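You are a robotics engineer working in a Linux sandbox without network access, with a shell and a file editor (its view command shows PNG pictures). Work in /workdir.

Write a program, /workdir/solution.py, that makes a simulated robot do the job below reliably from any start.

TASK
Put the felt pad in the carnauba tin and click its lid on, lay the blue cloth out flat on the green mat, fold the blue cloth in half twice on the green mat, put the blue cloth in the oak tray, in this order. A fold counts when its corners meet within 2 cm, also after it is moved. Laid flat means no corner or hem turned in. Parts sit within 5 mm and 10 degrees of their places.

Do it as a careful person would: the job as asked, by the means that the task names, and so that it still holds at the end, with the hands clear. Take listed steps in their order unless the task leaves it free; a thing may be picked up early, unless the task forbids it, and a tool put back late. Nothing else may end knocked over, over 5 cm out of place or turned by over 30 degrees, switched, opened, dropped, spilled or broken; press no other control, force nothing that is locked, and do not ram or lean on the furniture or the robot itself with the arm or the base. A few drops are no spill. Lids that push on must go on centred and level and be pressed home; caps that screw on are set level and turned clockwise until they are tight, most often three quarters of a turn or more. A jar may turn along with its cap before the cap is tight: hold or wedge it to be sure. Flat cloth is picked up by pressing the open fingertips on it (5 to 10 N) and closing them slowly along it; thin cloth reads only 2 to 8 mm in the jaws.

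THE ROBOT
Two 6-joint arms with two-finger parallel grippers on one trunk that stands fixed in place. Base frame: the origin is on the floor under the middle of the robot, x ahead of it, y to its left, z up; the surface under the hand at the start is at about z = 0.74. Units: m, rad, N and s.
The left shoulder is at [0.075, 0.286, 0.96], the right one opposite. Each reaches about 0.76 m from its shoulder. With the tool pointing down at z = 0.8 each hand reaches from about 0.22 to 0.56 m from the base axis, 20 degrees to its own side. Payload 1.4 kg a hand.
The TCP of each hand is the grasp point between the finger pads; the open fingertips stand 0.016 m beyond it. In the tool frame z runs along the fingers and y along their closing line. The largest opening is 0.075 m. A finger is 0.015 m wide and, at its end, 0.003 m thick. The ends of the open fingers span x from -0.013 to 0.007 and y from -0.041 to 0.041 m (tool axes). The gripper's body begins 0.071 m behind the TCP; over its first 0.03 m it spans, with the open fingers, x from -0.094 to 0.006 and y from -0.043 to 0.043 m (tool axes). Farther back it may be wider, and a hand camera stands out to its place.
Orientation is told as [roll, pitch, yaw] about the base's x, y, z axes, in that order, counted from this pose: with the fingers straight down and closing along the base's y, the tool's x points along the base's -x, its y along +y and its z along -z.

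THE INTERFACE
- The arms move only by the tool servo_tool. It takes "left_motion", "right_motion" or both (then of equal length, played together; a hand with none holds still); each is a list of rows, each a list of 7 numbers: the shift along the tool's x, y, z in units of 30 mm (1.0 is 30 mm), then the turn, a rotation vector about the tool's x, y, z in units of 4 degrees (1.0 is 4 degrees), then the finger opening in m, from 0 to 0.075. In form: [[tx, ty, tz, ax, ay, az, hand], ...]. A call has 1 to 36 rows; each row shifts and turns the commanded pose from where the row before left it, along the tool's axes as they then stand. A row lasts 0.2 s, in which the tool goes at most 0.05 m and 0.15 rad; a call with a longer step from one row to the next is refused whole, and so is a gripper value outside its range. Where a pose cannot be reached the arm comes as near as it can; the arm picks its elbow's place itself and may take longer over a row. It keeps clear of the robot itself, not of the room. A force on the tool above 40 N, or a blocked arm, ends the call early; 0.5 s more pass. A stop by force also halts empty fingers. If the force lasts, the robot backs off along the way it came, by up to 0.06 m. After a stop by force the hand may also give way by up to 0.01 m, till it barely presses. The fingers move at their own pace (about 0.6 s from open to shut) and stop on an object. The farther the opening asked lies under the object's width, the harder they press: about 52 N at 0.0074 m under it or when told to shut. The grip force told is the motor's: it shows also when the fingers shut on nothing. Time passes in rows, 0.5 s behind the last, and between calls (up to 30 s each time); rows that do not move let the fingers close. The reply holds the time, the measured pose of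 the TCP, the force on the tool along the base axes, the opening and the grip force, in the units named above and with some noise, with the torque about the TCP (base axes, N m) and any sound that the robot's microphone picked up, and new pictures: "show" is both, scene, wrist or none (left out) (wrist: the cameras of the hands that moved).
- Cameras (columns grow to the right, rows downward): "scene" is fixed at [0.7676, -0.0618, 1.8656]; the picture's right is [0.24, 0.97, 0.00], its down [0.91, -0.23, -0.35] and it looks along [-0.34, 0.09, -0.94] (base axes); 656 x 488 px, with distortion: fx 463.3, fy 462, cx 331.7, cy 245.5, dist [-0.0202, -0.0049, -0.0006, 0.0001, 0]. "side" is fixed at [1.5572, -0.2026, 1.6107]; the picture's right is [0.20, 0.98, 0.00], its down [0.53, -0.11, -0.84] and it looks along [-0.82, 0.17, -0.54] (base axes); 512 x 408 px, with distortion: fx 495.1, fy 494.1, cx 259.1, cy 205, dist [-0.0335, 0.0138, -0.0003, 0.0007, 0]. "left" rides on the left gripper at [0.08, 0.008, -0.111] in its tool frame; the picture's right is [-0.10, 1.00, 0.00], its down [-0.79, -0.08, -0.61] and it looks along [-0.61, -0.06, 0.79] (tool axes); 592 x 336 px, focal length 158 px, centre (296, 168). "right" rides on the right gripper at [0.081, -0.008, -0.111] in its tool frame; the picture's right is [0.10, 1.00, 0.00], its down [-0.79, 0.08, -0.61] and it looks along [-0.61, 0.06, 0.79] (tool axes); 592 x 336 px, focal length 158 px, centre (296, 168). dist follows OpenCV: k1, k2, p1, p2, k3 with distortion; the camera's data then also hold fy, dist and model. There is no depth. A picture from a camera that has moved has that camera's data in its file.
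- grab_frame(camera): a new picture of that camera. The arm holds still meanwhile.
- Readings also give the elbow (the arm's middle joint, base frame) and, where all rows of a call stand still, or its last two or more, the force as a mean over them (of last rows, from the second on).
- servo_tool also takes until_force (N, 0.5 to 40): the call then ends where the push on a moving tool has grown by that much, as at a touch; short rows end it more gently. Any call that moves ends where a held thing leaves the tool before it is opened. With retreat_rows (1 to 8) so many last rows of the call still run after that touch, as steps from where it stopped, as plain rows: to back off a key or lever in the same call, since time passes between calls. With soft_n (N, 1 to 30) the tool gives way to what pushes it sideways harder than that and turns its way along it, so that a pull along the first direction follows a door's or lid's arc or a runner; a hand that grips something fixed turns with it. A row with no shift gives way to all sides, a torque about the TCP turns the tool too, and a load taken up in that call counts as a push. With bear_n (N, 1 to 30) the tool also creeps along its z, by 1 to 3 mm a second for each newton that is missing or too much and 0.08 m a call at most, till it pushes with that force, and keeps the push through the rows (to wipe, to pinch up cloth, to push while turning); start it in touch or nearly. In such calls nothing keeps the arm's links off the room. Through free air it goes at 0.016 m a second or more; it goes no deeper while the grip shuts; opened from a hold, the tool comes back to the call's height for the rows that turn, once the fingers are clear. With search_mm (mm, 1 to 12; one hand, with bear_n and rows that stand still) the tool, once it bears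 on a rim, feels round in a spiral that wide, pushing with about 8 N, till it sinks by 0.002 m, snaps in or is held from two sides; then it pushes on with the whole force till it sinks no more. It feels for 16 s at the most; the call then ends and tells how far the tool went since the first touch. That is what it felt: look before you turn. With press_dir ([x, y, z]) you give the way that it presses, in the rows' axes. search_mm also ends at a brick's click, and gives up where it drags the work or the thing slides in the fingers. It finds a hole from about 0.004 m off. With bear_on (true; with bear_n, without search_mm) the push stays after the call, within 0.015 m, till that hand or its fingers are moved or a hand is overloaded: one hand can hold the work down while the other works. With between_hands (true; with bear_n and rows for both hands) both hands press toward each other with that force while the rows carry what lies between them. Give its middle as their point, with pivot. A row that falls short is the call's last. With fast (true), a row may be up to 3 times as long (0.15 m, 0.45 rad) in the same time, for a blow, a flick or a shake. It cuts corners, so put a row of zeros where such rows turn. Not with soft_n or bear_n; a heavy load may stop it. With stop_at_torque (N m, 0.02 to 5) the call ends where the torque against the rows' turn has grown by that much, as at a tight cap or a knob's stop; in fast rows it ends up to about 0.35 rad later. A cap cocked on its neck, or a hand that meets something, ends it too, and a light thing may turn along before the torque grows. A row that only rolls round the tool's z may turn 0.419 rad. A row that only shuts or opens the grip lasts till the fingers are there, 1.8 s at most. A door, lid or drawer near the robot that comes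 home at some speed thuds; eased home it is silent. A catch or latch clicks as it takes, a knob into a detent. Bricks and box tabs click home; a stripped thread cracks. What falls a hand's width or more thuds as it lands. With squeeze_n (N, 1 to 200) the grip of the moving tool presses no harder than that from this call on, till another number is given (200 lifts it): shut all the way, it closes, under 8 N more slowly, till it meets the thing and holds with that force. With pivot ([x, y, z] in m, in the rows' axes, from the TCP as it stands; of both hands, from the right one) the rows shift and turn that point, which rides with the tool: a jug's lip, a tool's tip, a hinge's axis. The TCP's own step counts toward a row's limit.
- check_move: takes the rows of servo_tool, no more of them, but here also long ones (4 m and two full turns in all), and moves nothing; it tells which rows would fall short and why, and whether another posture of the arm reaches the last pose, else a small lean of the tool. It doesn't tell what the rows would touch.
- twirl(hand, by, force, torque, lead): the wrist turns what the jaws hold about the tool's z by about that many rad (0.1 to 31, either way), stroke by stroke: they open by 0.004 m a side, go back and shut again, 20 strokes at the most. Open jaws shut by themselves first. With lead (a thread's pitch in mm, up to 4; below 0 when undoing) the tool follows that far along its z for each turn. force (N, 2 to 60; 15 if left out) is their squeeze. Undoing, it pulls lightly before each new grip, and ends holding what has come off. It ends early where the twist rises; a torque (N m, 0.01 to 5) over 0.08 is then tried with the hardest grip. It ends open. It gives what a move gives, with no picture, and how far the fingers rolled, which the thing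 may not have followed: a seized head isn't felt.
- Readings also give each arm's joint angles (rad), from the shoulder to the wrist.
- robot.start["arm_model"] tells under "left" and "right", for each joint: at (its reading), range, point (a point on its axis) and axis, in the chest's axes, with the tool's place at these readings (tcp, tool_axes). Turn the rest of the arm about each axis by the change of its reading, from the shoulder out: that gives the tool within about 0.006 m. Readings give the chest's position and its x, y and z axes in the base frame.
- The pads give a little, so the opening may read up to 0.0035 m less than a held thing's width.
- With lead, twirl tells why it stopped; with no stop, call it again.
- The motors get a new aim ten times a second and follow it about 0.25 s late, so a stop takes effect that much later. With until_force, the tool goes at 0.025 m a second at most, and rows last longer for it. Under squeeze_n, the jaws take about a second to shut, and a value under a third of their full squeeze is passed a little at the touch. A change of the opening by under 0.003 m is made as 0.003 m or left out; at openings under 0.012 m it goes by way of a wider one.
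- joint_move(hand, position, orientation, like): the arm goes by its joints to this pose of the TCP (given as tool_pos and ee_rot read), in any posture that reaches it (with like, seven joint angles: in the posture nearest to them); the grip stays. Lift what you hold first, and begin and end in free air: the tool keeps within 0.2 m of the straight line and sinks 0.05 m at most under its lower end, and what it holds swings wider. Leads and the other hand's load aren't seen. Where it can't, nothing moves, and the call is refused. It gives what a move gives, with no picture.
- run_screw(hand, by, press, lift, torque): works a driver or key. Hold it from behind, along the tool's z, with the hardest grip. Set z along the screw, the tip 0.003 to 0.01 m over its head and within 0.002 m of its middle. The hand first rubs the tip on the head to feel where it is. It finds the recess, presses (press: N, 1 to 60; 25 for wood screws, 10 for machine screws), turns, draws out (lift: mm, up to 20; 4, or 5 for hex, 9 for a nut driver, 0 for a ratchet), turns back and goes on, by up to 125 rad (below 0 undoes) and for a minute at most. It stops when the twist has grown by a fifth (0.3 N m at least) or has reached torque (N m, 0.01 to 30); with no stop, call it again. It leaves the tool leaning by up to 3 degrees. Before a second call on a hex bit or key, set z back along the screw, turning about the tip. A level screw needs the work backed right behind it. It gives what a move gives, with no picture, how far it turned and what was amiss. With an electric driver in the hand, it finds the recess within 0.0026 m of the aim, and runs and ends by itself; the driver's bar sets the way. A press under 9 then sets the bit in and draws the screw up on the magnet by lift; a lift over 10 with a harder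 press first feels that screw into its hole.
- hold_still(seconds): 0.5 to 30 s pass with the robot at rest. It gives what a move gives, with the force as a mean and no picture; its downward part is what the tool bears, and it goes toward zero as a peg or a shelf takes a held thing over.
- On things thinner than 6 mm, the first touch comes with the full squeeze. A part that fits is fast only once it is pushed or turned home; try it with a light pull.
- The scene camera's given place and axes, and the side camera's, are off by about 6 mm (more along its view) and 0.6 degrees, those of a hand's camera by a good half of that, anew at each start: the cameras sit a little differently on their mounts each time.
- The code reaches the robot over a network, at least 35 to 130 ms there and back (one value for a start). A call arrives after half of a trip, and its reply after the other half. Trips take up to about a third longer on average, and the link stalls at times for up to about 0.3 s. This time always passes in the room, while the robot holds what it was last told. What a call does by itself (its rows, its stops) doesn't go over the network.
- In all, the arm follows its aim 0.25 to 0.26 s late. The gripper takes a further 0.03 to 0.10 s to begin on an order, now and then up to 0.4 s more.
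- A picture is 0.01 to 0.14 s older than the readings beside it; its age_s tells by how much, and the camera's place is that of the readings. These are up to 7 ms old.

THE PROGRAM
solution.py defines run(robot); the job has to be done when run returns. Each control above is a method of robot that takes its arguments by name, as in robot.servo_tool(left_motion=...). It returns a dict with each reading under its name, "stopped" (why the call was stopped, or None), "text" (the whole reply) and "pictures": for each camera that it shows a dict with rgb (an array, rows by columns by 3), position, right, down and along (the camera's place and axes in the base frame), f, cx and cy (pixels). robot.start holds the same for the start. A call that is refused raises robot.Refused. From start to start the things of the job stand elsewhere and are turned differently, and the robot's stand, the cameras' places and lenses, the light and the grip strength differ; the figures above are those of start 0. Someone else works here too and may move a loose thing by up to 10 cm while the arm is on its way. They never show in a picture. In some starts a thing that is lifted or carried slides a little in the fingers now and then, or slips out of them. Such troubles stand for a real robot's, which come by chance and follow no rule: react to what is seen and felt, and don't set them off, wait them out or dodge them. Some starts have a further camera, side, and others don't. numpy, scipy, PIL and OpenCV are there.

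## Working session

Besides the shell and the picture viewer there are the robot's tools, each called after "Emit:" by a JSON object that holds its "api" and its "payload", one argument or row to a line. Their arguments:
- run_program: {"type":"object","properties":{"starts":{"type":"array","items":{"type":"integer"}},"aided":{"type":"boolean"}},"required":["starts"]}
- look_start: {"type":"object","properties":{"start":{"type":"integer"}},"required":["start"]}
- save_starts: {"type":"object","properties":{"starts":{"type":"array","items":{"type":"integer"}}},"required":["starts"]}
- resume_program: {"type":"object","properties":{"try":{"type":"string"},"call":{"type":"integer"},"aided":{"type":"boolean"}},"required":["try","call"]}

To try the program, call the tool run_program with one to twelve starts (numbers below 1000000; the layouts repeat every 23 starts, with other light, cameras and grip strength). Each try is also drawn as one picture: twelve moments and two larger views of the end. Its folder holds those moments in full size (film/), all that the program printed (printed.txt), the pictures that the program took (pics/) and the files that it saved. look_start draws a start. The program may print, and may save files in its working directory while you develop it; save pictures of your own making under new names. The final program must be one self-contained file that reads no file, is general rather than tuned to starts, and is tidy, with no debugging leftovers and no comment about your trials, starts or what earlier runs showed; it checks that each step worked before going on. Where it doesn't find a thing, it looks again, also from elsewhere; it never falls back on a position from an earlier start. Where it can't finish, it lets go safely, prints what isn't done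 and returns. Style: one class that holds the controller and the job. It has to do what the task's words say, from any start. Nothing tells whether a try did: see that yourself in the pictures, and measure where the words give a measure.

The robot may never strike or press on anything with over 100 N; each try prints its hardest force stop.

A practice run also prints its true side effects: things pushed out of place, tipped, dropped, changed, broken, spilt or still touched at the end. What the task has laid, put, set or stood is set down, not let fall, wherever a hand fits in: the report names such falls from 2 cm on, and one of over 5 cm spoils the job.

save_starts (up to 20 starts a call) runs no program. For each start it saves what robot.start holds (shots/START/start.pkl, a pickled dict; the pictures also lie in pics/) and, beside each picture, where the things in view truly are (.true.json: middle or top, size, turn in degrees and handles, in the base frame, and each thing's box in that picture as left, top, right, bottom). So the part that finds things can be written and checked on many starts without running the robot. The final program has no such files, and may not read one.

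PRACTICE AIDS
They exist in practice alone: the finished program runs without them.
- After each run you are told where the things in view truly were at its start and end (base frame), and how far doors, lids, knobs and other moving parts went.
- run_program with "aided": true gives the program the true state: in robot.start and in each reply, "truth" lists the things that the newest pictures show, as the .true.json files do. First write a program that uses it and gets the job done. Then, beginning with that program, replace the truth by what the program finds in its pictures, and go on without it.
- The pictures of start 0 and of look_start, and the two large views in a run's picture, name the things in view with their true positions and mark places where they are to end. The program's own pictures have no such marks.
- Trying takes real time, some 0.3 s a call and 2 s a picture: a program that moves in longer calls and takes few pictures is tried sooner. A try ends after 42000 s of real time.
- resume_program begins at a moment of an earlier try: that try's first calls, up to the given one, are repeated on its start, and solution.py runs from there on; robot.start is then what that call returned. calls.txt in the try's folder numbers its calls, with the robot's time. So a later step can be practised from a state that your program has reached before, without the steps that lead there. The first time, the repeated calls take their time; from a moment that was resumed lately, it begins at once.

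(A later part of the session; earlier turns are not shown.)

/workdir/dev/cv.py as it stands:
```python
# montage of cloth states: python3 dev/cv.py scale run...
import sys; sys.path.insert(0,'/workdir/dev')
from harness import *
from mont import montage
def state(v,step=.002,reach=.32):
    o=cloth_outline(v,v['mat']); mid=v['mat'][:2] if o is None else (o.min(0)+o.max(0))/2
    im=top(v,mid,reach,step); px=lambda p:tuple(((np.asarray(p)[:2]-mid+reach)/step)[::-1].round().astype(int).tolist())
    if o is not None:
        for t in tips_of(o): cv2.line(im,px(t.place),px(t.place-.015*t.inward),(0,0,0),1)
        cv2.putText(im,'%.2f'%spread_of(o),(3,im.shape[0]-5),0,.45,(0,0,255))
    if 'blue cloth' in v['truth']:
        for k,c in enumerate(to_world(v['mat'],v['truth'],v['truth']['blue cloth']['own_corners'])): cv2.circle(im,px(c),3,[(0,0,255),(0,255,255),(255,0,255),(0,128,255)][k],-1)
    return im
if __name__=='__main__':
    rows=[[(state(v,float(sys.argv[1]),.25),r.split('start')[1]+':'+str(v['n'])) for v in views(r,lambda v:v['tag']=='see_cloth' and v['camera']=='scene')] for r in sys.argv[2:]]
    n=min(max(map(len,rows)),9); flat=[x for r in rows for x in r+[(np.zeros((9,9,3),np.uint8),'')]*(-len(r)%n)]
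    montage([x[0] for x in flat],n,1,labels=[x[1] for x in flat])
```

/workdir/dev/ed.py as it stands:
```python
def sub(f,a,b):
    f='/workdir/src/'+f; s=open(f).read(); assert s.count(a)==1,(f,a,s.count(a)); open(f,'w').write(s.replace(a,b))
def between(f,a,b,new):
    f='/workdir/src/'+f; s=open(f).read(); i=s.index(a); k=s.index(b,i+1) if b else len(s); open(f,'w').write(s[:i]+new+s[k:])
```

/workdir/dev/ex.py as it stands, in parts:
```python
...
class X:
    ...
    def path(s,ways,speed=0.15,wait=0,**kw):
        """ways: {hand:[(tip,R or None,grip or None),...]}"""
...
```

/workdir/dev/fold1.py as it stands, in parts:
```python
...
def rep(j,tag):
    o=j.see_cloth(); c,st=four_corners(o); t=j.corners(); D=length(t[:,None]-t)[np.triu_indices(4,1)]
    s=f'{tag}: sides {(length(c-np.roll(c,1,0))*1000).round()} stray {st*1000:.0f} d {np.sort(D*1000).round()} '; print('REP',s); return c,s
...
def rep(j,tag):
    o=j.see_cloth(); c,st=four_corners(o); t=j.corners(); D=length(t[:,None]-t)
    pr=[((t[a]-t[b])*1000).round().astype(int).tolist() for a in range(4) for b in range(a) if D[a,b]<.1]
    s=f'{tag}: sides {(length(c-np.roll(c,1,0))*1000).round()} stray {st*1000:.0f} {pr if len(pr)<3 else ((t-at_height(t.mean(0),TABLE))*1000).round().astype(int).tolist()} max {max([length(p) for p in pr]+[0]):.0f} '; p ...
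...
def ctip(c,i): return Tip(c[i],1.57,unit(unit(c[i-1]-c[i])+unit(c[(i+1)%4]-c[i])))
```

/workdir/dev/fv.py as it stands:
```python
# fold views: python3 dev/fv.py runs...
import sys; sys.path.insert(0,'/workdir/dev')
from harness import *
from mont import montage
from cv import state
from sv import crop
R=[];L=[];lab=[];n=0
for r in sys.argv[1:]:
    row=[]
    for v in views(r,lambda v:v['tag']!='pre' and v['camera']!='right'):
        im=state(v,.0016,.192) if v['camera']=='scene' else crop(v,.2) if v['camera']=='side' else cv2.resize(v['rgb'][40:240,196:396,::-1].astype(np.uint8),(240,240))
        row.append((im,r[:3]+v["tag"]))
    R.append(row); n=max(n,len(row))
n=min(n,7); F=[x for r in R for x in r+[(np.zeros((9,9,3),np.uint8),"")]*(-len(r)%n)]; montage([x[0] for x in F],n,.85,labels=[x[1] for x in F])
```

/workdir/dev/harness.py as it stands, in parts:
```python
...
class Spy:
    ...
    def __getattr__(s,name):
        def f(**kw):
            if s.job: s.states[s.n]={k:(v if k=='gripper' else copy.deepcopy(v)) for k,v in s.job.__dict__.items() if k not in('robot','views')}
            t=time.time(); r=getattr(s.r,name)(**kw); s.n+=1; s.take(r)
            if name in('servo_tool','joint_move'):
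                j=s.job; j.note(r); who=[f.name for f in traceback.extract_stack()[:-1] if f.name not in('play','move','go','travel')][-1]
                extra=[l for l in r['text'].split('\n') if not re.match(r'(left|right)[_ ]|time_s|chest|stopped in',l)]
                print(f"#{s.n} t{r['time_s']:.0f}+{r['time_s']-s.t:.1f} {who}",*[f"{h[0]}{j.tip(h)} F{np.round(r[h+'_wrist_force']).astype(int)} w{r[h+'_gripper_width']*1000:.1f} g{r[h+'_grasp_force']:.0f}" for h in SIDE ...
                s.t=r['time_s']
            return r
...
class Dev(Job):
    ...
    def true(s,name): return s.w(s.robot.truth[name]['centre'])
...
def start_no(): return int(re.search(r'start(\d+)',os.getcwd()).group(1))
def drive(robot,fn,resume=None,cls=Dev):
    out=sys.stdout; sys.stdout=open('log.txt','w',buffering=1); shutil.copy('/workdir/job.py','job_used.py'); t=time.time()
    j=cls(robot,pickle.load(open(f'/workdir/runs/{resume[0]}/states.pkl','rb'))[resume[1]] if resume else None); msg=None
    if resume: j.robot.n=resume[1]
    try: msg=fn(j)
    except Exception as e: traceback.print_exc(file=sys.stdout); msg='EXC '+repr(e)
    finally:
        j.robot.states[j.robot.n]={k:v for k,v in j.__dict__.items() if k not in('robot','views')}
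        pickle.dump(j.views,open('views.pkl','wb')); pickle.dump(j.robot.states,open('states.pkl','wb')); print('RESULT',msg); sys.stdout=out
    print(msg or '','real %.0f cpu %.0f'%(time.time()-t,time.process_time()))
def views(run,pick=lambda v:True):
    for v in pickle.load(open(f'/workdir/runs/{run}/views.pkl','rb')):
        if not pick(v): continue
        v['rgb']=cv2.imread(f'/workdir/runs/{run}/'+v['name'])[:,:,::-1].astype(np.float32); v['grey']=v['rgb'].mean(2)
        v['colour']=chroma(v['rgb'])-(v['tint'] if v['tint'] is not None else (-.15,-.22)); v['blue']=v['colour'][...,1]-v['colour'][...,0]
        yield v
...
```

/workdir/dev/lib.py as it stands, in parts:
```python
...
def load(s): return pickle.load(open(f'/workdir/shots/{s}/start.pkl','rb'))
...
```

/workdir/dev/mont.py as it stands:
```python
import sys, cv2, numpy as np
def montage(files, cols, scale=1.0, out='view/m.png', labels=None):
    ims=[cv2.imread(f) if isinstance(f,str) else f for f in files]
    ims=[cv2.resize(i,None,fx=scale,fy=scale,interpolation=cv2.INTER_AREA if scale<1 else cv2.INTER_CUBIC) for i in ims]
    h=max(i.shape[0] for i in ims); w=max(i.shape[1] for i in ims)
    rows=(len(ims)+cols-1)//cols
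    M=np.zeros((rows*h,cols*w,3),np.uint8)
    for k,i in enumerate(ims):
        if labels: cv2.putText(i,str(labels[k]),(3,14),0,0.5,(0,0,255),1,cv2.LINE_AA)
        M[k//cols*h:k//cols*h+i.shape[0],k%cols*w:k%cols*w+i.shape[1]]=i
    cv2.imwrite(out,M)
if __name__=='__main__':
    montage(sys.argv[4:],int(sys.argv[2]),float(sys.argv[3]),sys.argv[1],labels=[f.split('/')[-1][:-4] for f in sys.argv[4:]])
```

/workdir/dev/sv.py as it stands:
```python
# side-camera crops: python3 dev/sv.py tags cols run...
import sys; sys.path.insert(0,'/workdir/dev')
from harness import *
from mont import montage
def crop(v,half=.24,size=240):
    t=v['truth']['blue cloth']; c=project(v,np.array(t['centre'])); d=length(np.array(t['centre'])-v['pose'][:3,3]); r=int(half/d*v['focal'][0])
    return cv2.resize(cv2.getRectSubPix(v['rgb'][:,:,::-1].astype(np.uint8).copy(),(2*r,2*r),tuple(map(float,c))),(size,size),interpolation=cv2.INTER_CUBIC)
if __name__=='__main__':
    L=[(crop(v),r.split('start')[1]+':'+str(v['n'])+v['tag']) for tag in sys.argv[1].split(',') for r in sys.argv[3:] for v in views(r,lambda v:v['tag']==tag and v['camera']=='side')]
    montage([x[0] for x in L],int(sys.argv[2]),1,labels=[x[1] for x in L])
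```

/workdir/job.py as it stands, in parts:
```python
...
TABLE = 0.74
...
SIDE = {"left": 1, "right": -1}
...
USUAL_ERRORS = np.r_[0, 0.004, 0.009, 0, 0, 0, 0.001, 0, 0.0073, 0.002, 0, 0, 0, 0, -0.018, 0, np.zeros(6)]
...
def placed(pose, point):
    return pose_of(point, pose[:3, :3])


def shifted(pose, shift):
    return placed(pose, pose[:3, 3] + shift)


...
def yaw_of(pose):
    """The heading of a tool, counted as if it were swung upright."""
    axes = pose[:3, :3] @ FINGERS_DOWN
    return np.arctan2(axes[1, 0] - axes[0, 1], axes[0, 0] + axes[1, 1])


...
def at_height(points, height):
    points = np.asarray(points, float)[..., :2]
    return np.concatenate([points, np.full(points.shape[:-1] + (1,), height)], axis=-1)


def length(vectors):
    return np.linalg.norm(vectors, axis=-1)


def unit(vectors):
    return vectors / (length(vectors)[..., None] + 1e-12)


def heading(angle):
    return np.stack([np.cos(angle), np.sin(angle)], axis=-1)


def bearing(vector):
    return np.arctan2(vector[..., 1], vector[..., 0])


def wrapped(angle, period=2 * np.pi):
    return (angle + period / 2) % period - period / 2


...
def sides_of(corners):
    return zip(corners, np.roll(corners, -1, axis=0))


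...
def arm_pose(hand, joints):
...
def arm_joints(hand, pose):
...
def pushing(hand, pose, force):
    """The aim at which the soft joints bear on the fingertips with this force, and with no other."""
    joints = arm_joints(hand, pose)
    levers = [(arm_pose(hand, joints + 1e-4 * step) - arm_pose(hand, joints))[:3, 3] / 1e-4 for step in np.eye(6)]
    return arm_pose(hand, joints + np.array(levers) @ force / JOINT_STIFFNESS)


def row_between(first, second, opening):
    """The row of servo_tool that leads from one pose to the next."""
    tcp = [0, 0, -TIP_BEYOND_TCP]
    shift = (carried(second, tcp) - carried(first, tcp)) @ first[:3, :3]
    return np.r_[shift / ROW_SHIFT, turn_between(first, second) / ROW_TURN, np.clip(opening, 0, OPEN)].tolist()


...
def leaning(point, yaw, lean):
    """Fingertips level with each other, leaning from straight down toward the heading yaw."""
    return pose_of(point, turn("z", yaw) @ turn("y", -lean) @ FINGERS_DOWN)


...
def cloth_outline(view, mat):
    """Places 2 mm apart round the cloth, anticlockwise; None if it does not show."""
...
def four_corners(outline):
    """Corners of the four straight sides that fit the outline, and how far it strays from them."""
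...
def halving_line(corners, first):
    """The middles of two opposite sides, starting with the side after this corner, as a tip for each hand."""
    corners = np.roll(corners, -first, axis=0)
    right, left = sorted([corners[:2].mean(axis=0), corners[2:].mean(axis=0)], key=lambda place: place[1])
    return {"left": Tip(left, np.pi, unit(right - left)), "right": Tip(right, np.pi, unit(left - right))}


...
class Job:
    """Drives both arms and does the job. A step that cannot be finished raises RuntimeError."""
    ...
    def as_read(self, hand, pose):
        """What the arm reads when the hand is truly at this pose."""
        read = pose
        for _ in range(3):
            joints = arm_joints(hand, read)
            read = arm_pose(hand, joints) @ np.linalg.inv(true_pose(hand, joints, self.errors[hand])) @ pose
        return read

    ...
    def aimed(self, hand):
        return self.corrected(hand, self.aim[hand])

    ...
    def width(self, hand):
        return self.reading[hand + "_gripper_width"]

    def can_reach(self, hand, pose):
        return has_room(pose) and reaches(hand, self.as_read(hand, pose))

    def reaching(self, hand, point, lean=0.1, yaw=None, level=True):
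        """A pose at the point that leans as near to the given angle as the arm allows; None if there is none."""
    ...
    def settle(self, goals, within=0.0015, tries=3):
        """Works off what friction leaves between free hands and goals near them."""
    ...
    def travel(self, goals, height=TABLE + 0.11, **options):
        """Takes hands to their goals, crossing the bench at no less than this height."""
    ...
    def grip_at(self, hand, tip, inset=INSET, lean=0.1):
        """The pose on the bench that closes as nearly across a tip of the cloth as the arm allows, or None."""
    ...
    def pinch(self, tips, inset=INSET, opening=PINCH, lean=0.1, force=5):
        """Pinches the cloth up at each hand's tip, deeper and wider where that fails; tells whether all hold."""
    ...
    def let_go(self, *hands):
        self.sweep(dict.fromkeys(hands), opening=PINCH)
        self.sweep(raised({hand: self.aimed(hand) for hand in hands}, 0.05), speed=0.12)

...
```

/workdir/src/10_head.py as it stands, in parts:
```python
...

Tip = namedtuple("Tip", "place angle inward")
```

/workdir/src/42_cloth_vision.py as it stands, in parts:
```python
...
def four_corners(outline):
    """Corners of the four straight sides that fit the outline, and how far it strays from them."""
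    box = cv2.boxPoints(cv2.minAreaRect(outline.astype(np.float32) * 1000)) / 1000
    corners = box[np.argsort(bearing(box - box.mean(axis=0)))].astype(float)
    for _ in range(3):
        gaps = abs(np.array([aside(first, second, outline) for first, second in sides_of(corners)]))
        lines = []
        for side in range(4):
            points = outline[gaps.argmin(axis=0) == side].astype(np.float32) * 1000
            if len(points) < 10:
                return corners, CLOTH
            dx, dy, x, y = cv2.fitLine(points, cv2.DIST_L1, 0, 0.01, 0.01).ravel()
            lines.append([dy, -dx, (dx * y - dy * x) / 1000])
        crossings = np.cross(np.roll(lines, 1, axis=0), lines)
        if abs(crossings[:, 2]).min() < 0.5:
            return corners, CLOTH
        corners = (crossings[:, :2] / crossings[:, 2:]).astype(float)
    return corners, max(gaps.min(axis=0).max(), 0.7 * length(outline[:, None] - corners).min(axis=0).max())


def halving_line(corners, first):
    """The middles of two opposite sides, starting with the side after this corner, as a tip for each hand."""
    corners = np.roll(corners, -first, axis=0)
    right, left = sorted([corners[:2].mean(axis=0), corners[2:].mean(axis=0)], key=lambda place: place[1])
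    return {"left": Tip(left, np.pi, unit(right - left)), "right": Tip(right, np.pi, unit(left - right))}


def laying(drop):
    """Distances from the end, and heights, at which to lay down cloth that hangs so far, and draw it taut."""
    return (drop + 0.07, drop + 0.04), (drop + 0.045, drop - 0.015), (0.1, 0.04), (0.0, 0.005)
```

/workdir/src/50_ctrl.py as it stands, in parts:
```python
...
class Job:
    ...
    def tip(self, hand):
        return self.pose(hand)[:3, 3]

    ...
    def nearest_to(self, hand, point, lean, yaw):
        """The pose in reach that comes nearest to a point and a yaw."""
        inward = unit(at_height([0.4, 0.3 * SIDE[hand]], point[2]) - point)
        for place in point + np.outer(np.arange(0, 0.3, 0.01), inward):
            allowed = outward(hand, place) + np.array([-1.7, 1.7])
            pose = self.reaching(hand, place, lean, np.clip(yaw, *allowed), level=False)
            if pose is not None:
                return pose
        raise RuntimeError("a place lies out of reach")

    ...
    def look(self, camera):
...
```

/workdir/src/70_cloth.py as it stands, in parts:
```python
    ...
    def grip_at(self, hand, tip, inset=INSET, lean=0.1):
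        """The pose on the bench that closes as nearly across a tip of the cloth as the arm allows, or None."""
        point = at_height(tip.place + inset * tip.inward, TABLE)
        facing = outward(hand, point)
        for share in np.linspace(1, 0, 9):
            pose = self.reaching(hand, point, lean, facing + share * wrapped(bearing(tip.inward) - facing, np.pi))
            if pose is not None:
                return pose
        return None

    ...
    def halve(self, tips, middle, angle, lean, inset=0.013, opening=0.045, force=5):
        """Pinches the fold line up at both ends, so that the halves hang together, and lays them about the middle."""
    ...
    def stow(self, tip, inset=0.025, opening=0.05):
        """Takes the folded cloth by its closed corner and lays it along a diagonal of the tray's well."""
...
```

```bash
cd /workdir && cut -c1-230 runs/028_start7/log.txt | head -22; python3 dev/fv.py 028_start7
```

```text
#101 t202+1.3 pinch l[0.185 0.563 1.04 ] F[ 0 -2 -1] w44.9 g0 r[ 0.182 -0.561  1.011] F[0 1 0] w44.9 g0 
#102 t203+0.8 aim_here l[0.185 0.563 1.04 ] F[0 0 0] w44.9 g0 
#103 t203+0.8 aim_here r[ 0.182 -0.561  1.011] F[-1  0  0] w44.9 g0 
#104 t204+1.0 sweep l[0.185 0.563 1.04 ] F[0 0 0] w37.8 g0 r[ 0.183 -0.561  1.011] F[ 0 -1 -1] w37.8 g0 
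#105 t205+0.8 sweep l[0.186 0.566 1.05 ] F[-1 -2 -1] w37.8 g0 r[ 0.183 -0.56   1.011] F[ 1 -1  1] w37.8 g0 
#106 t206+0.8 aim_here l[0.187 0.566 1.05 ] F[0 1 1] w37.8 g0 
#107 t207+0.8 aim_here r[ 0.183 -0.561  1.011] F[0 0 0] w37.8 g0 
#108 t209+2.0 park l[0.18 0.55 0.98] F[0 1 0] w74.9 g0 r[ 0.179 -0.551  0.98 ] F[0 0 0] w74.9 g0 
REP f2: sides [323. 159. 337. 162.] stray 7 [[14, 7, 4], [-4, -12, 2]] max 16 
#110 t214+5.0 pinch r[ 0.33  -0.161  0.793] F[ 2  1 -1] w56.2 g0 
#111 t215+0.8 sweep r[ 0.329 -0.161  0.759] F[ 0 -2  0] w56.2 g0 
#112 t216+1.0 settle r[ 0.33  -0.161  0.755] F[1 0 0] w56.2 g0 
#113 t217+1.5 sweep r[ 0.331 -0.161  0.742] F[ 0 -1  7] w56.2 g0 
#114 t219+2.1 sweep r[ 0.332 -0.16   0.742] F[1 0 8] w2.7 g57 
#115 t221+1.4 sweep r[ 0.329 -0.161  0.758] F[ 0  0 -2] w2.7 g58 
WIDTHS 0.0027
#116 t228+7.7 sweep r[ 0.526 -0.543  1.004] F[-3  2 -2] w2.3 g56 
    hang [[0.524, -0.534, 0.998], [0.523, -0.536, 1.01], [0.461, -0.445, 0.759], [0.526, -0.547, 0.759]] 0.17 1.029
#118 t234+5.4 sweep r[ 0.361 -0.386  0.755] F[0 0 0] w2.3 g56 
#119 t235+1.0 sweep r[ 0.357 -0.385  0.754] F[0 1 0] w38.2 g0 
#120 t236+1.2 sweep r[ 0.355 -0.384  0.802] F[-1  0  0] w38.2 g0 
#121 t239+2.8 park r[ 0.18  -0.551  0.977] F[ 0 -1  0] w74.9 g0 
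```

View /workdir/view/m.png

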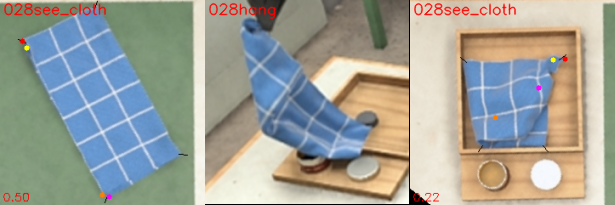

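```bash
cd /workdir && sed -i "s/if not re.match(r'(left|right)\[_ \]|time_s|chest|stopped in',l)\]/if 'reach' in l or not re.match(r'(left|right)[_ ]|time_s|chest|stopped in',l)]/" dev/harness.py && cat >> dev/harness.py <<'E'
def offline(run,n):
    j=Job.__new__(Job); j.__dict__.update(pickle.load(open(f'/workdir/runs/{run}/states.pkl','rb'))[n]); return j
E
python3 - <<'E'
import sys; sys.path.insert(0,'dev')
from harness import *
j=offline('028_start7',100); v=next(views('028_start7'))
c,_=four_corners(cloth_outline(v,j.mat)); tips=halving_line(c,int(length(c[1]-c[0])<length(c[2]-c[1])))
for h,t in tips.items():
    g=j.grip_at(h,t,.013,.5); print(h,t.place,np.degrees(bearing(t.inward)),np.degrees(yaw_of(g)),g[:3,2],arm_joints(h,g),arm_joints(h,j.aimed(h)))
E
tail -25 runs/028_start7/calls.txt | head -4 | cut -c1-600
```

```text
left [0.396 0.043] -61.87029100436821 -61.8702910043682 [ 0.226 -0.423 -0.878] [ 0.614  0.66   1.95   0.077  1.354 -0.415] [ 0.546  0.397  2.129  0.176  1.324 -0.479]
right [ 0.472 -0.099] 118.1297089956318 -61.870291004368184 [ 0.226 -0.423 -0.878] [0.59  0.976 1.299 0.92  2.068 1.683] [0.475 0.863 1.299 0.972 2.071 1.553]
98 200.4 s servo_tool
99 200.5 s grab_frame
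100 200.7 s grab_frame
101 201.8 s servo_tool
```

```bash
cd /workdir && cat > dev/reach2.py <<'E'
import sys; sys.path.insert(0,'dev')
from harness import *
import json,glob
j=offline('028_start7',100); j.errors={h:USUAL_ERRORS.copy() for h in SIDE}
mats=[]
for s in range(23):
    d=json.load(open(sorted(glob.glob(f'shots/{s}/pics/*scene*.true.json'))[0])); mats.append([t['top'][:2] for t in (d if isinstance(d,list) else d.get('things',d)) if t['name']=='green mat'][0])
if __name__=='__main__':
  print(sorted((m[0],m[1],s) for s,m in enumerate(mats)))
  def leans(h,p,yaw):
    ok=[l for l in np.arange(-.7,.81,.1) if j.can_reach(h,leaning(at_height(p,TABLE),yaw,l))]
    return '%4.1f..%4.1f'%(ok[0],ok[-1]) if ok else '    --    '
  for m in [(.42,-.18),(.42,.02),(.5,-.08),(.57,-.18),(.57,.02)]:
    m=np.array(m); spot=np.clip([.44,0],m-.035,m+.03)
    print(m,'f1 pick L-90',leans('left',spot+[0,.15],-1.57),'L+80',leans('left',spot+[0,.15],1.35),'R+90',leans('right',spot-[0,.15],1.57),'R-80',leans('right',spot-[0,.15],-1.35))
    for a in (20,30,40,50):
        A=np.radians(a); mid=np.array([spot[0],np.clip(-.1,m[1]-.045,m[1]+.045)]); u=heading(A+np.pi/2)
        print('   ',a,'f2 L',leans('left',mid+.068*u,A-np.pi/2),'R',leans('right',mid-.068*u,A+np.pi/2),'Rflip',leans('right',mid-.068*u,A-np.pi/2),' lay L',leans('left',mid+.075*u+.15*heading(A),A),'R',leans('right',mid+.075*u-.15*heading(A),A))
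E
python3 dev/reach2.py
```

```text
[(0.42, -0.18, 2), (0.42, -0.18, 3), (0.42, -0.13, 9), (0.42, -0.13, 13), (0.42, -0.08, 12), (0.47, -0.13, 10), (0.47, -0.13, 18), (0.47, -0.08, 7), (0.47, -0.08, 17), (0.47, -0.03, 8), (0.47, 0.02, 0), (0.47, 0.02, 6), (0.47, 0.02, 11), (0.52, -0.18, 20), (0.52, -0.13, 1), (0.52, -0.13, 5), (0.52, -0.13, 19), (0.52, -0.08, 21), (0.52, -0.08, 22), (0.52, -0.03, 4), (0.52, -0.03, 15), (0.52, 0.02, 14), (0.57, -0.13, 16)]
[ 0.42 -0.18] f1 pick L-90 -0.0.. 0.8 L+80 -0.7..-0.0 R+90 -0.7.. 0.8 R-80 -0.7.. 0.8
    20 f2 L  0.2.. 0.8 R -0.7.. 0.6 Rflip -0.7.. 0.8  lay L  0.7.. 0.8 R -0.7.. 0.1
    30 f2 L  0.2.. 0.8 R -0.7.. 0.4 Rflip -0.6.. 0.8  lay L  0.6.. 0.8 R -0.7.. 0.1
    40 f2 L  0.2.. 0.8 R -0.7..-0.0 Rflip -0.4.. 0.8  lay L  0.4.. 0.8 R -0.7.. 0.3
    50 f2 L  0.2.. 0.8 R -0.7..-0.5 Rflip -0.2.. 0.8  lay L -0.1.. 0.8 R -0.7.. 0.6
[0.42 0.02] f1 pick L-90 -0.6.. 0.8 L+80 -0.7.. 0.6 R+90 -0.6.. 0.8 R-80 -0.7.. 0.6
    20 f2 L -0.1.. 0.8 R -0.6.. 0.8 Rflip -0.7.. 0.6  lay L  0.3.. 0.8 R -0.5.. 0.1
    30 f2 L -0.1.. 0.8 R -0.7.. 0.8 Rflip -0.6.. 0.8  lay L  0.2.. 0.8 R -0.5.. 0.1
    40 f2 L -0.1.. 0.8 R -0.7.. 0.5 Rflip -0.3.. 0.8  lay L -0.1.. 0.8 R -0.5.. 0.3
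    50 f2 L -0.1.. 0.8 R -0.7.. 0.2 Rflip -0.0.. 0.8  lay L -0.4.. 0.8 R -0.6.. 0.8
[ 0.5  -0.08] f1 pick L-90 -0.3.. 0.8 L+80 -0.7.. 0.4 R+90 -0.7.. 0.8 R-80 -0.7.. 0.8
    20 f2 L  0.2.. 0.8 R -0.7.. 0.8 Rflip -0.7.. 0.8  lay L  0.7.. 0.8 R -0.6.. 0.3
    30 f2 L  0.2.. 0.8 R -0.7.. 0.5 Rflip -0.4.. 0.8  lay L  0.6.. 0.8 R -0.6.. 0.4
    40 f2 L  0.2.. 0.8 R -0.7.. 0.2 Rflip -0.2.. 0.8  lay L  0.4.. 0.8 R -0.6.. 0.7
    50 f2 L  0.2.. 0.8 R -0.7..-0.3 Rflip -0.0.. 0.8  lay L -0.0.. 0.8 R -0.7.. 0.8
[ 0.57 -0.18] f1 pick L-90  0.6.. 0.8 L+80     --     R+90 -0.7.. 0.8 R-80 -0.3.. 0.8
    20 f2 L  0.5.. 0.8 R -0.6.. 0.3 Rflip -0.0.. 0.8  lay L     --     R -0.4.. 0.8
    30 f2 L  0.5.. 0.8 R -0.7.. 0.1 Rflip  0.3.. 0.8  lay L     --     R -0.5.. 0.8
    40 f2 L  0.5.. 0.8 R -0.7..-0.1 Rflip  0.3.. 0.8  lay L     --     R -0.5.. 0.8
    50 f2 L  0.4.. 0.8 R     --     Rflip  0.4.. 0.8  lay L     --     R -0.6.. 0.8
[0.57 0.02] f1 pick L-90 -0.0.. 0.8 L+80 -0.6.. 0.5 R+90 -0.0.. 0.8 R-80 -0.6.. 0.5
    20 f2 L  0.2.. 0.8 R     --     Rflip     --      lay L  0.8.. 0.8 R -0.2.. 0.8
    30 f2 L  0.2.. 0.8 R     --     Rflip     --      lay L  0.7.. 0.8 R -0.2.. 0.8
    40 f2 L  0.2.. 0.8 R     --     Rflip     --      lay L  0.6.. 0.8 R -0.3.. 0.8
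    50 f2 L  0.2.. 0.8 R -0.7..-0.6 Rflip  0.8.. 0.8  lay L  0.5.. 0.8 R -0.4.. 0.8
```

```bash
cd /workdir && cat > solution.py <<'E'
import sys; sys.path.insert(0,'/workdir/dev')
from fold1 import *
seen=set()
def chk(j,goals):
    if any(g is None for g in goals.values()): return 'n'
    ways={}
    for h,g in goals.items():
        js=np.linspace(arm_joints(h,j.aim[h]),arm_joints(h,j.as_read(h,g)),4); P=[j.aim[h]]+[arm_pose(h,q) for q in js[1:]]
        ways[h+'_motion']=[row_between(a,b,.045) for a,b in zip(P,P[1:])]
    t=j.robot.check_move(**ways)['text']; k='.' if 'every row' in t else 'A' if 'other arm' in t else 'B' if 'body' in t else 'x'
    if k not in seen: seen.add(k); print('TEXT',t[:400])
    return k
def exp(j):
    out=''
    for x in (.42,.5):
      for z in (.005,.2):
        for a in (150,165,180):
            A=np.radians(a); s=''
            for y in (-.24,-.2,-.16,-.12,-.08,-.04,0,.06,.12,.18):
                s+=chk(j,{h:j.reaching(h,at_height(np.array([x,y])+sd*.148*heading(A),TABLE+z),.1,A-np.pi,level=False) for h,sd in SIDE.items()})
            out+=f'{x} {z} {a} {s}\n'
    for m in ((.42,-.05),(.52,-.05),(.44,.05)):
        for a in (60,75,90,120):
            A=np.radians(a); s=''
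            for l in (.1,.2,.3,.4,.5,.6,.7):
                g={h:leaning(at_height(np.array(m)+sd*.064*heading(A),TABLE),A-np.pi*(sd>0),l) for h,sd in SIDE.items()}
                s+=chk(j,{h:p if j.can_reach(h,p) else None for h,p in g.items()})
            out+=f'f2 {m} {a} {s}\n'
    return out
def run(robot): drive(robot,exp,resume=('023_start7',99))
E
```

```text
(no output)
```

Emit:
{"api": "resume_program", "payload": {
  "try": "023_start7",
  "call": 99,
  "aided": true
}}

```text
start 7: the program ran to its end; ended at 218 s after 163 calls; force stops 0; side effects: none; picture: runs/029_start7/film.png
truly, at the start (base frame, m): felt pad middle [0.443, -0.473, 0.757], turned 91.0 degrees; carnauba tin lid middle [0.576, -0.406, 0.765], turned 1.0 degrees; blue cloth middle [0.496, 0.241, 0.758], its own corners [[0.444, 0.27, 0.741], [0.416, 0.173, 0.75], [0.589, 0.243, 0.743], [0.544, 0.37, 0.741]], 26% lying open; green mat top [0.47, -0.08, 0.74], turned -90.0 degrees; oak tray top [0.421, -0.454, 0.748], turned 91.0 degrees; oak tray middle [0.463, -0.453, 0.756], turned 91.0 degrees; carnauba wax tin middle [0.578, -0.501, 0.769], turned 91.0 degrees
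truly, at the end (base frame, m): felt pad middle [0.443, -0.473, 0.757], turned 91.0 degrees; carnauba tin lid middle [0.576, -0.406, 0.765], turned 1.0 degrees; blue cloth middle [0.437, -0.038, 0.743], its own corners [[0.322, -0.181, 0.749], [0.336, -0.174, 0.753], [0.617, -0.021, 0.741], [0.613, -0.033, 0.743]], 51% lying open; green mat top [0.47, -0.08, 0.74], turned -90.0 degrees; oak tray top [0.421, -0.454, 0.748], turned 91.0 degrees; oak tray middle [0.463, -0.453, 0.756], turned 91.0 degrees
0.42 0.005 150 xxxxxxxxxx
0.42 0.005 165 nxxxx..xxx
0.42 0.005 180 nnnxxxxxxn
0.42 0.2 150 xxxxxxxxxx
0.42 0.2 165 xxxxxxxxxx
0.42 0.2 180 xxxxxxxxxx
0.5 0.005 150 xxxx....xx
0.5 0.005 165 xxxx....nn
0.5 0.005 180 xx.xx..nnn
0.5 0.2 150 xxxxxxxxxx
0.5 0.2 165 xxxxxxxxxx
0.5 0.2 180 xxxxxxxxxx
f2 (0.42, -0.05) 60 xxxxxxx
f2 (0.42, -0.05) 75 xxxxxxx
f2 (0.42, -0.05) 90 xxxxxxx
f2 (0.42, -0.05) 120 xxxxxxx
f2 (0.52, -0.05) 60 nnnnnnn
f2 (0.52, -0.05) 75 nnnnnnn
f2 (0.52, -0.05) 90 nnnxxxx
f2 (0.52, -0.05) 120 nnnnnnn
f2 (0.44, 0.05) 60 xxxxxxx
f2 (0.44, 0.05) 75 xxxxxxx
f2 (0.44, 0.05) 90 xxxxxxx
f2 (0.44, 0.05) 120 nnnnnnn
 real 35 cpu 3
```

```bash
cd /workdir && grep -A2 TEXT runs/029_start7/log.txt | cut -c1-400
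```

```text
TEXT left hand would fall short: row 3 (row 3: joint 4 at its end (1 is at the shoulder); short by 0.018 m and 0.035 rad; no clear posture reaches the last pose from here; it does with the tool turned by [0.035, -0.262, -0.017] rad about the base axes)
right hand would fall short: row 2, 3 (row 2: joint 4 at its end (1 is at the shoulder); short by 0.06 m and 0.157 rad; no clear posture reaches the las
TEXT every row is in reach
RESULT 0.42 0.005 150 xxxxxxxxxx
0.42 0.005 165 nxxxx..xxx
```

```bash
cd /workdir && python3 - <<'E'
s=open('dev/harness.py').read()
s=s.replace("j=cls(robot,pickle.load(open(f'/workdir/runs/{resume[0]}/states.pkl','rb'))[resume[1]] if resume else None)","j=cls(robot,state_at(*resume) if resume else None)")
s=s.replace("j.__dict__.update(pickle.load(open(f'/workdir/runs/{run}/states.pkl','rb'))[n])","j.__dict__.update(state_at(run,n))")
s+='''def state_at(run,n):
    S=pickle.load(open(f'/workdir/runs/{run}/states.pkl','rb')); return dict(S[n],aim=S[n-1]['aim'],opening=S[n-1]['opening'])
'''
open('dev/harness.py','w').write(s)
E
```

```text
(no output)
```

Emit:
{"api": "resume_program", "payload": {
  "try": "023_start7",
  "call": 99,
  "aided": true
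}}

```text
start 7: the program ran to its end; ended at 218 s after 163 calls; force stops 0; side effects: none; picture: runs/030_start7/film.png
truly, at the start (base frame, m): felt pad middle [0.443, -0.473, 0.757], turned 91.0 degrees; carnauba tin lid middle [0.576, -0.406, 0.765], turned 1.0 degrees; blue cloth middle [0.496, 0.241, 0.758], its own corners [[0.444, 0.27, 0.741], [0.416, 0.173, 0.75], [0.589, 0.243, 0.743], [0.544, 0.37, 0.741]], 26% lying open; green mat top [0.47, -0.08, 0.74], turned -90.0 degrees; oak tray top [0.421, -0.454, 0.748], turned 91.0 degrees; oak tray middle [0.463, -0.453, 0.756], turned 91.0 degrees; carnauba wax tin middle [0.578, -0.501, 0.769], turned 91.0 degrees
truly, at the end (base frame, m): felt pad middle [0.443, -0.473, 0.757], turned 91.0 degrees; carnauba tin lid middle [0.576, -0.406, 0.765], turned 1.0 degrees; blue cloth middle [0.437, -0.038, 0.743], its own corners [[0.322, -0.181, 0.749], [0.336, -0.174, 0.753], [0.617, -0.021, 0.741], [0.613, -0.033, 0.743]], 51% lying open; green mat top [0.47, -0.08, 0.74], turned -90.0 degrees; oak tray top [0.421, -0.454, 0.748], turned 91.0 degrees; oak tray middle [0.463, -0.453, 0.756], turned 91.0 degrees
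0.42 0.005 150 ..........
0.42 0.005 165 n.........
0.42 0.005 180 nnnA.....n
0.42 0.2 150 ..........
0.42 0.2 165 AAA.......
0.42 0.2 180 AAAAA.....
0.5 0.005 150 ..........
0.5 0.005 165 ........nn
0.5 0.005 180 ...AA..nnn
0.5 0.2 150 ..........
0.5 0.2 165 A.........
0.5 0.2 180 AAA..A....
f2 (0.42, -0.05) 60 AA.....
f2 (0.42, -0.05) 75 AAA....
f2 (0.42, -0.05) 90 A......
f2 (0.42, -0.05) 120 AA.....
f2 (0.52, -0.05) 60 nnnnnnn
f2 (0.52, -0.05) 75 nnnnnnn
f2 (0.52, -0.05) 90 nnn....
f2 (0.52, -0.05) 120 nnnnnnn
f2 (0.44, 0.05) 60 .A.....
f2 (0.44, 0.05) 75 AA.....
f2 (0.44, 0.05) 90 AA.....
f2 (0.44, 0.05) 120 nnnnnnn
 real 26 cpu 3
```

```bash
cd /workdir && grep -A1 TEXT runs/030_start7/log.txt | cut -c1-300
```

```text
TEXT every row is in reach
TEXT left hand would fall short: row 3 (row 3: the arm would meet the other arm; short by 0.023 m and 0.017 rad; another posture of the arm reaches the last pose)
right hand would fall short: row 3 (row 3: the arm would meet the other arm; short by 0.019 m and 0.035 rad; another posture of the arm reaches the last pose)
```

```bash
cd /workdir && python3 - <<'E'
import sys; sys.path.insert(0,'dev')
from ed import *
sub('10_head.py','Tip = namedtuple("Tip", "place angle inward")','Tip = namedtuple("Tip", "place angle inward yaw", defaults=[None])  # yaw: of the hand, if it matters')
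sub('70_cloth.py','''        for share in np.linspace(1, 0, 9):
            pose = self.reaching(hand, point, lean, facing + share * wrapped(bearing(tip.inward) - facing, np.pi))
''','''        twist = wrapped(bearing(tip.inward) - facing, np.pi) if tip.yaw is None else wrapped(tip.yaw - facing)
        for share in np.linspace(1, 0, 21):
            pose = self.reaching(hand, point, lean, facing + share * twist)
''')
sub('50_ctrl.py','np.array([-1.7, 1.7])','np.array([-1.85, 1.85])')
between('42_cloth_vision.py','def halving_line','def laying','''def halving_line(corners, facing):
    """A tip for each hand at the middles of the left and right sides; the hands face each other or the same way."""
    right, left = corners[:2].mean(axis=0), corners[2:].mean(axis=0)
    across = unit(right - left)
    return {"left": Tip(left, np.pi, across, bearing(across)),
            "right": Tip(right, np.pi, -across, bearing(-across if facing else across))}


''')
sub('42_cloth_vision.py','''    corners = box[np.argsort(bearing(box - box.mean(axis=0)))].astype(float)
''','''    corners = box[np.argsort(bearing(box - box.mean(axis=0)))].astype(float)
    corners = np.roll(corners, -np.argmax([unit(second - first)[0] for first, second in sides_of(corners)]), axis=0)
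''')
E
./build.sh; cat > solution.py <<'E'
import sys; sys.path.insert(0,'/workdir/dev')
from fold1 import *
k=int(os.path.basename(os.getcwd())[:3])-31
P=[((.013,.045,5),(.02,.056)),((.018,.054,8),(.028,.072))][k]
def exp(j):
    c,_=four_corners(cloth_outline(j.look('scene','pre'),j.mat))
    j.halve(halving_line(c,False),np.array([j.spot[0],min(j.mat[1]+.095,.04)]),np.radians(166),.1); c,a=rep(j,'f1')
    j.halve(halving_line(c,True),np.array([max(.39,j.mat[0]-.11),j.spot[1]+.04]),np.pi/2,.5,*P[0]); c,b=rep(j,'f2')
    j.stow(ctip(c,2),*P[1]); c,d=rep(j,'tray')
    return a+b+d
def run(robot): drive(robot,exp,resume={7:('017_start7',86),0:('017_start0',97)}[start_no()])
E
```

```text
(no output)
```

Emit:
{"api": "resume_program", "payload": {
  "try": "017_start7",
  "call": 86,
  "aided": true
}}

```text
start 7: the program ran to its end; ended at 265 s after 42 calls; force stops 0; side effects: none; picture: runs/031_start7/film.png
truly, at the start (base frame, m): felt pad middle [0.443, -0.473, 0.757], turned 91.0 degrees; carnauba tin lid middle [0.576, -0.406, 0.765], turned 1.0 degrees; blue cloth middle [0.496, 0.241, 0.758], its own corners [[0.444, 0.27, 0.741], [0.416, 0.173, 0.75], [0.589, 0.243, 0.743], [0.544, 0.37, 0.741]], 26% lying open; green mat top [0.47, -0.08, 0.74], turned -90.0 degrees; oak tray top [0.421, -0.454, 0.748], turned 91.0 degrees; oak tray middle [0.463, -0.453, 0.756], turned 91.0 degrees; carnauba wax tin middle [0.578, -0.501, 0.769], turned 91.0 degrees
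truly, at the end (base frame, m): felt pad middle [0.443, -0.474, 0.757], turned 91.0 degrees; carnauba tin lid middle [0.576, -0.406, 0.765], turned 1.0 degrees; blue cloth middle [0.38, -0.357, 0.764], its own corners [[0.504, -0.525, 0.749], [0.418, -0.305, 0.757], [0.384, -0.215, 0.741], [0.383, -0.246, 0.755]], 27% lying open; green mat top [0.47, -0.08, 0.74], turned -90.0 degrees; oak tray top [0.421, -0.454, 0.748], turned 91.0 degrees; oak tray middle [0.463, -0.453, 0.756], turned 91.0 degrees
f1: sides [162. 328. 160. 332.] stray 9 [[-15, 5, 7], [10, 4, 3]] max 17 f2: sides [152. 197. 201. 154.] stray 28 [[-12, 51, 1], [23, -41, 11], [25, -63, 1], [-36, 53, 1]] max 99 tray: sides [322. 122. 322. 122.] stray 325 [[83, -202, 9], [-4, 18, 17], [-39, 107, 1], [-40, 76, 15]] max 98  real 160 cpu 2
```

Emit:
{"api": "resume_program", "payload": {
  "try": "017_start0",
  "call": 97,
  "aided": true
}}

```text
start 0: the program ran to its end; ended at 268 s after 41 calls; force stops 0; side effects: none; picture: runs/032_start0/film.png
truly, at the start (base frame, m): felt pad middle [0.379, -0.412, 0.757], turned 95.0 degrees; carnauba tin lid middle [0.506, -0.334, 0.765], turned 5.0 degrees; blue cloth middle [0.497, 0.381, 0.759], its own corners [[0.464, 0.439, 0.741], [0.408, 0.352, 0.753], [0.602, 0.358, 0.741], [0.563, 0.501, 0.741]], 25% lying open; green mat top [0.47, 0.02, 0.74], turned -90.0 degrees; oak tray top [0.355, -0.394, 0.748], turned 95.0 degrees; oak tray middle [0.397, -0.39, 0.756], turned 95.0 degrees; carnauba wax tin middle [0.515, -0.429, 0.769], turned 95.0 degrees
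truly, at the end (base frame, m): felt pad middle [0.394, -0.422, 0.757], turned 75.0 degrees; carnauba tin lid middle [0.506, -0.334, 0.765], turned 5.0 degrees; blue cloth middle [0.329, -0.372, 0.767], its own corners [[0.434, -0.462, 0.755], [0.438, -0.449, 0.767], [0.291, -0.275, 0.741], [0.423, -0.438, 0.759]], 27% lying open; green mat top [0.47, 0.02, 0.74], turned -90.0 degrees; oak tray top [0.355, -0.394, 0.748], turned 95.0 degrees; oak tray middle [0.397, -0.39, 0.756], turned 95.0 degrees; carnauba wax tin middle [0.515, -0.429, 0.769], turned 95.0 degrees
f1: sides [163. 325. 154. 339.] stray 10 [[-11, 5, 2], [18, 15, -3]] max 24 f2: sides [163. 172. 162. 166.] stray 11 [[13, 1, 5], [-3, 4, 6], [-21, 5, 1], [11, -10, 1]] max 35 tray: sides [208. 169. 276.  76.] stray 38 [[37, -56, 15], [41, -43, 27], [-105, 132, 1], [26, -32, 19]] max 27  real 254 cpu 2
```

```bash
cd /workdir && grep -E "WIDTHS|hang|reach|aim_here" runs/03[12]_*/log.txt | cut -c5-200; python3 dev/fv.py 031_start7 032_start0
```

```text
/031_start7/log.txt:WIDTHS [0.002, 0.0023]
/031_start7/log.txt:    hang [[0.652, 0.134, 0.817], [0.635, 0.139, 0.801], [0.324, 0.209, 0.789], [0.342, 0.228, 0.79]] 0.1 0.951
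/031_start7/log.txt:WIDTHS [0.002, 0.0039]
/031_start7/log.txt:    hang [[0.584, 0.08, 0.801], [0.576, 0.002, 0.754], [0.554, 0.01, 0.745], [0.508, 0.069, 0.803]] 0.09 0.958
/031_start7/log.txt:WIDTHS 0.0027
/031_start7/log.txt:    hang [[0.33, -0.357, 1.0], [0.382, -0.289, 0.757], [0.382, -0.197, 0.741], [0.324, -0.195, 0.769]] 0.13 1.016
/032_start0/log.txt:WIDTHS [0.0021, 0.0019]
/032_start0/log.txt:    hang [[0.644, 0.141, 0.803], [0.638, 0.155, 0.806], [0.328, 0.247, 0.804], [0.337, 0.226, 0.777]] 0.13 0.954
/032_start0/log.txt:WIDTHS [0.0034, 0.0032]
/032_start0/log.txt:    hang [[0.565, 0.114, 0.79], [0.565, 0.123, 0.812], [0.524, 0.112, 0.802], [0.536, 0.101, 0.787]] 0.07 0.954
/032_start0/log.txt:WIDTHS 0.0034
/032_start0/log.txt:    hang [[0.248, -0.328, 1.007], [0.246, -0.327, 1.021], [0.287, -0.289, 0.751], [0.235, -0.317, 1.0]] 0.11 1.036
```

View /workdir/view/m.png

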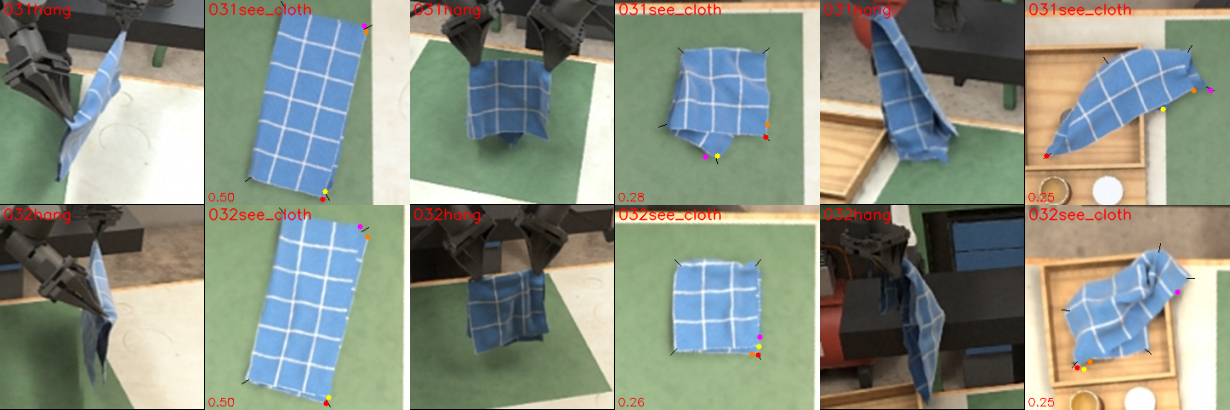

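```bash
cd /workdir && grep -B1 "REP f1" runs/031_start7/log.txt runs/032_start0/log.txt | cut -c1-60; cat >> dev/fold1.py <<'E'
def drag(j,h,p,shift,force=3,opening=0.,yaw=None):
    g=j.reaching(h,at_height(p,TABLE+.004),.1,yaw); j.travel({h:shifted(g,.03*UP)},opening=opening,height=TABLE+.05); j.settle({h:shifted(g,.02*UP)},within=.003,tries=1)
    j.look(h,'pre'); c0=j.corners()
    j.go(h,g,pushing(h,g,-force*UP),rows=2); t0=j.tip(h); e=shifted(g,at_height(shift,0)); j.go(h,pushing(h,e,-force*UP+force*at_height(unit(np.array(shift)),0)),rows=4); t1=j.tip(h)
    j.go(h,placed(g,t1),placed(g,t1+.03*UP),rows=2); j.look(h,'drag'); d=((j.corners()-c0)*1000).round().astype(int).tolist()
    s=f'drag F{force} hand {((t1-t0)*1000).round()} corners {d}\n'; print(s); return s
E
cat > solution.py <<'E'
import sys; sys.path.insert(0,'/workdir/dev')
from fold1 import *
def exp(j):
    c,_=four_corners(cloth_outline(j.look('scene','pre'),j.mat)); u=unit(c[2]-c[3]); n=unit(c[3]+c[2]-c[0]-c[1]); out=str(j.corners().round(3).tolist())+'\n'
    out+=drag(j,'left',c[3]+.025*(u-n),.012*n,3)
    out+=drag(j,'left',c[2]-.025*(u+n),.012*u,6)
    for at,ins,op,F in ((0,.018,.034,10),(-.108,.018,.034,5),(.108,.018,.028,10),(-.054,.008,.04,10),(.054,.027,.04,10),(0,.013,.04,15),(-.108,.018,.034,15)):
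        p=(c[2]+c[3])/2+at*u; j.pinch({'left':Tip(p,3.14,-n,bearing(-n))},ins,op,.45,F); w=j.width('left')
        g=j.aimed('left'); j.go('left',shifted(g,.02*UP)); j.look('left','p%d_%d_%d'%(ins*1000,op*1000,F)); out+=f'{ins} {op} {F}: {w} {j.width("left")}\n'; j.go('left',shifted(g,-.016*UP)); j.let_go('left')
    return out
def run(robot): drive(robot,exp,resume=('031_start7',100))
E
```

```text
runs/031_start7/log.txt-#100 t202+4.9 park l[0.179 0.55  0.9
runs/031_start7/log.txt:REP f1: sides [162. 328. 160. 332.] 
--
runs/032_start0/log.txt-#110 t207+4.9 park l[0.18  0.553 0.9
runs/032_start0/log.txt:REP f1: sides [163. 325. 154. 339.] 
```

```bash
cd /workdir && sed -i "s/'031_start7',100/'031_start7',101/" solution.py
```

```text
(no output)
```

Emit:
{"api": "resume_program", "payload": {
  "try": "031_start7",
  "call": 101,
  "aided": true
}}

```text
start 7: the program ran to its end; ended at 320 s after 87 calls; force stops 0; side effects: none; picture: runs/033_start7/film.png
truly, at the start (base frame, m): felt pad middle [0.443, -0.473, 0.757], turned 91.0 degrees; carnauba tin lid middle [0.576, -0.406, 0.765], turned 1.0 degrees; blue cloth middle [0.496, 0.241, 0.758], its own corners [[0.444, 0.27, 0.741], [0.416, 0.173, 0.75], [0.589, 0.243, 0.743], [0.544, 0.37, 0.741]], 26% lying open; green mat top [0.47, -0.08, 0.74], turned -90.0 degrees; oak tray top [0.421, -0.454, 0.748], turned 91.0 degrees; oak tray middle [0.463, -0.453, 0.756], turned 91.0 degrees; carnauba wax tin middle [0.578, -0.501, 0.769], turned 91.0 degrees
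truly, at the end (base frame, m): felt pad middle [0.443, -0.473, 0.757], turned 91.0 degrees; carnauba tin lid middle [0.576, -0.406, 0.765], turned 1.0 degrees; blue cloth middle [0.484, 0.045, 0.746], its own corners [[0.633, 0.084, 0.753], [0.633, 0.076, 0.752], [0.374, 0.17, 0.742], [0.409, 0.165, 0.741]], 45% lying open; green mat top [0.47, -0.08, 0.74], turned -90.0 degrees; oak tray top [0.421, -0.454, 0.748], turned 91.0 degrees; oak tray middle [0.463, -0.453, 0.756], turned 91.0 degrees
[[0.626, 0.055, 0.746], [0.611, 0.06, 0.753], [0.3, 0.132, 0.741], [0.31, 0.136, 0.744]]
drag F3 hand [ 3. 20. -0.] corners [[-1, -3, 0], [0, -2, 0], [4, 18, 0], [4, 18, 0]]
drag F6 hand [37. -5.  3.] corners [[29, -4, 1], [29, -4, 1], [34, 3, 0], [34, 3, 0]]
0.018 0.034 10: 0.0172 0.0339
0.018 0.034 5: 0.0339 0.0339
0.018 0.028 10: 0.0016 0.0016
0.008 0.04 10: 0.002 0.002
0.027 0.04 10: 0.0031 0.0031
0.013 0.04 15: 0.0027 0.0027
0.018 0.034 15: 0.002 0.002
 real 301 cpu 1
```

```bash
cd /workdir && cat > dev/wv.py <<'E'
# wrist crops: python3 dev/wv.py regex cols scale runs...
import sys; sys.path.insert(0,'/workdir/dev')
from harness import *
from mont import montage
L=[(v['rgb'][60:230,196:396,::-1].astype(np.uint8).copy(),f"{r[:3]}:{v['n']}{v['tag']}") for r in sys.argv[4:] for v in views(r,lambda v:v['camera'] in SIDE and re.fullmatch(sys.argv[1],v['tag']))]
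montage([x[0] for x in L],int(sys.argv[2]),float(sys.argv[3]),labels=[x[1] for x in L])
E
python3 dev/wv.py '.*' 6 1.1 033_start7
```

```text
(no output)
```

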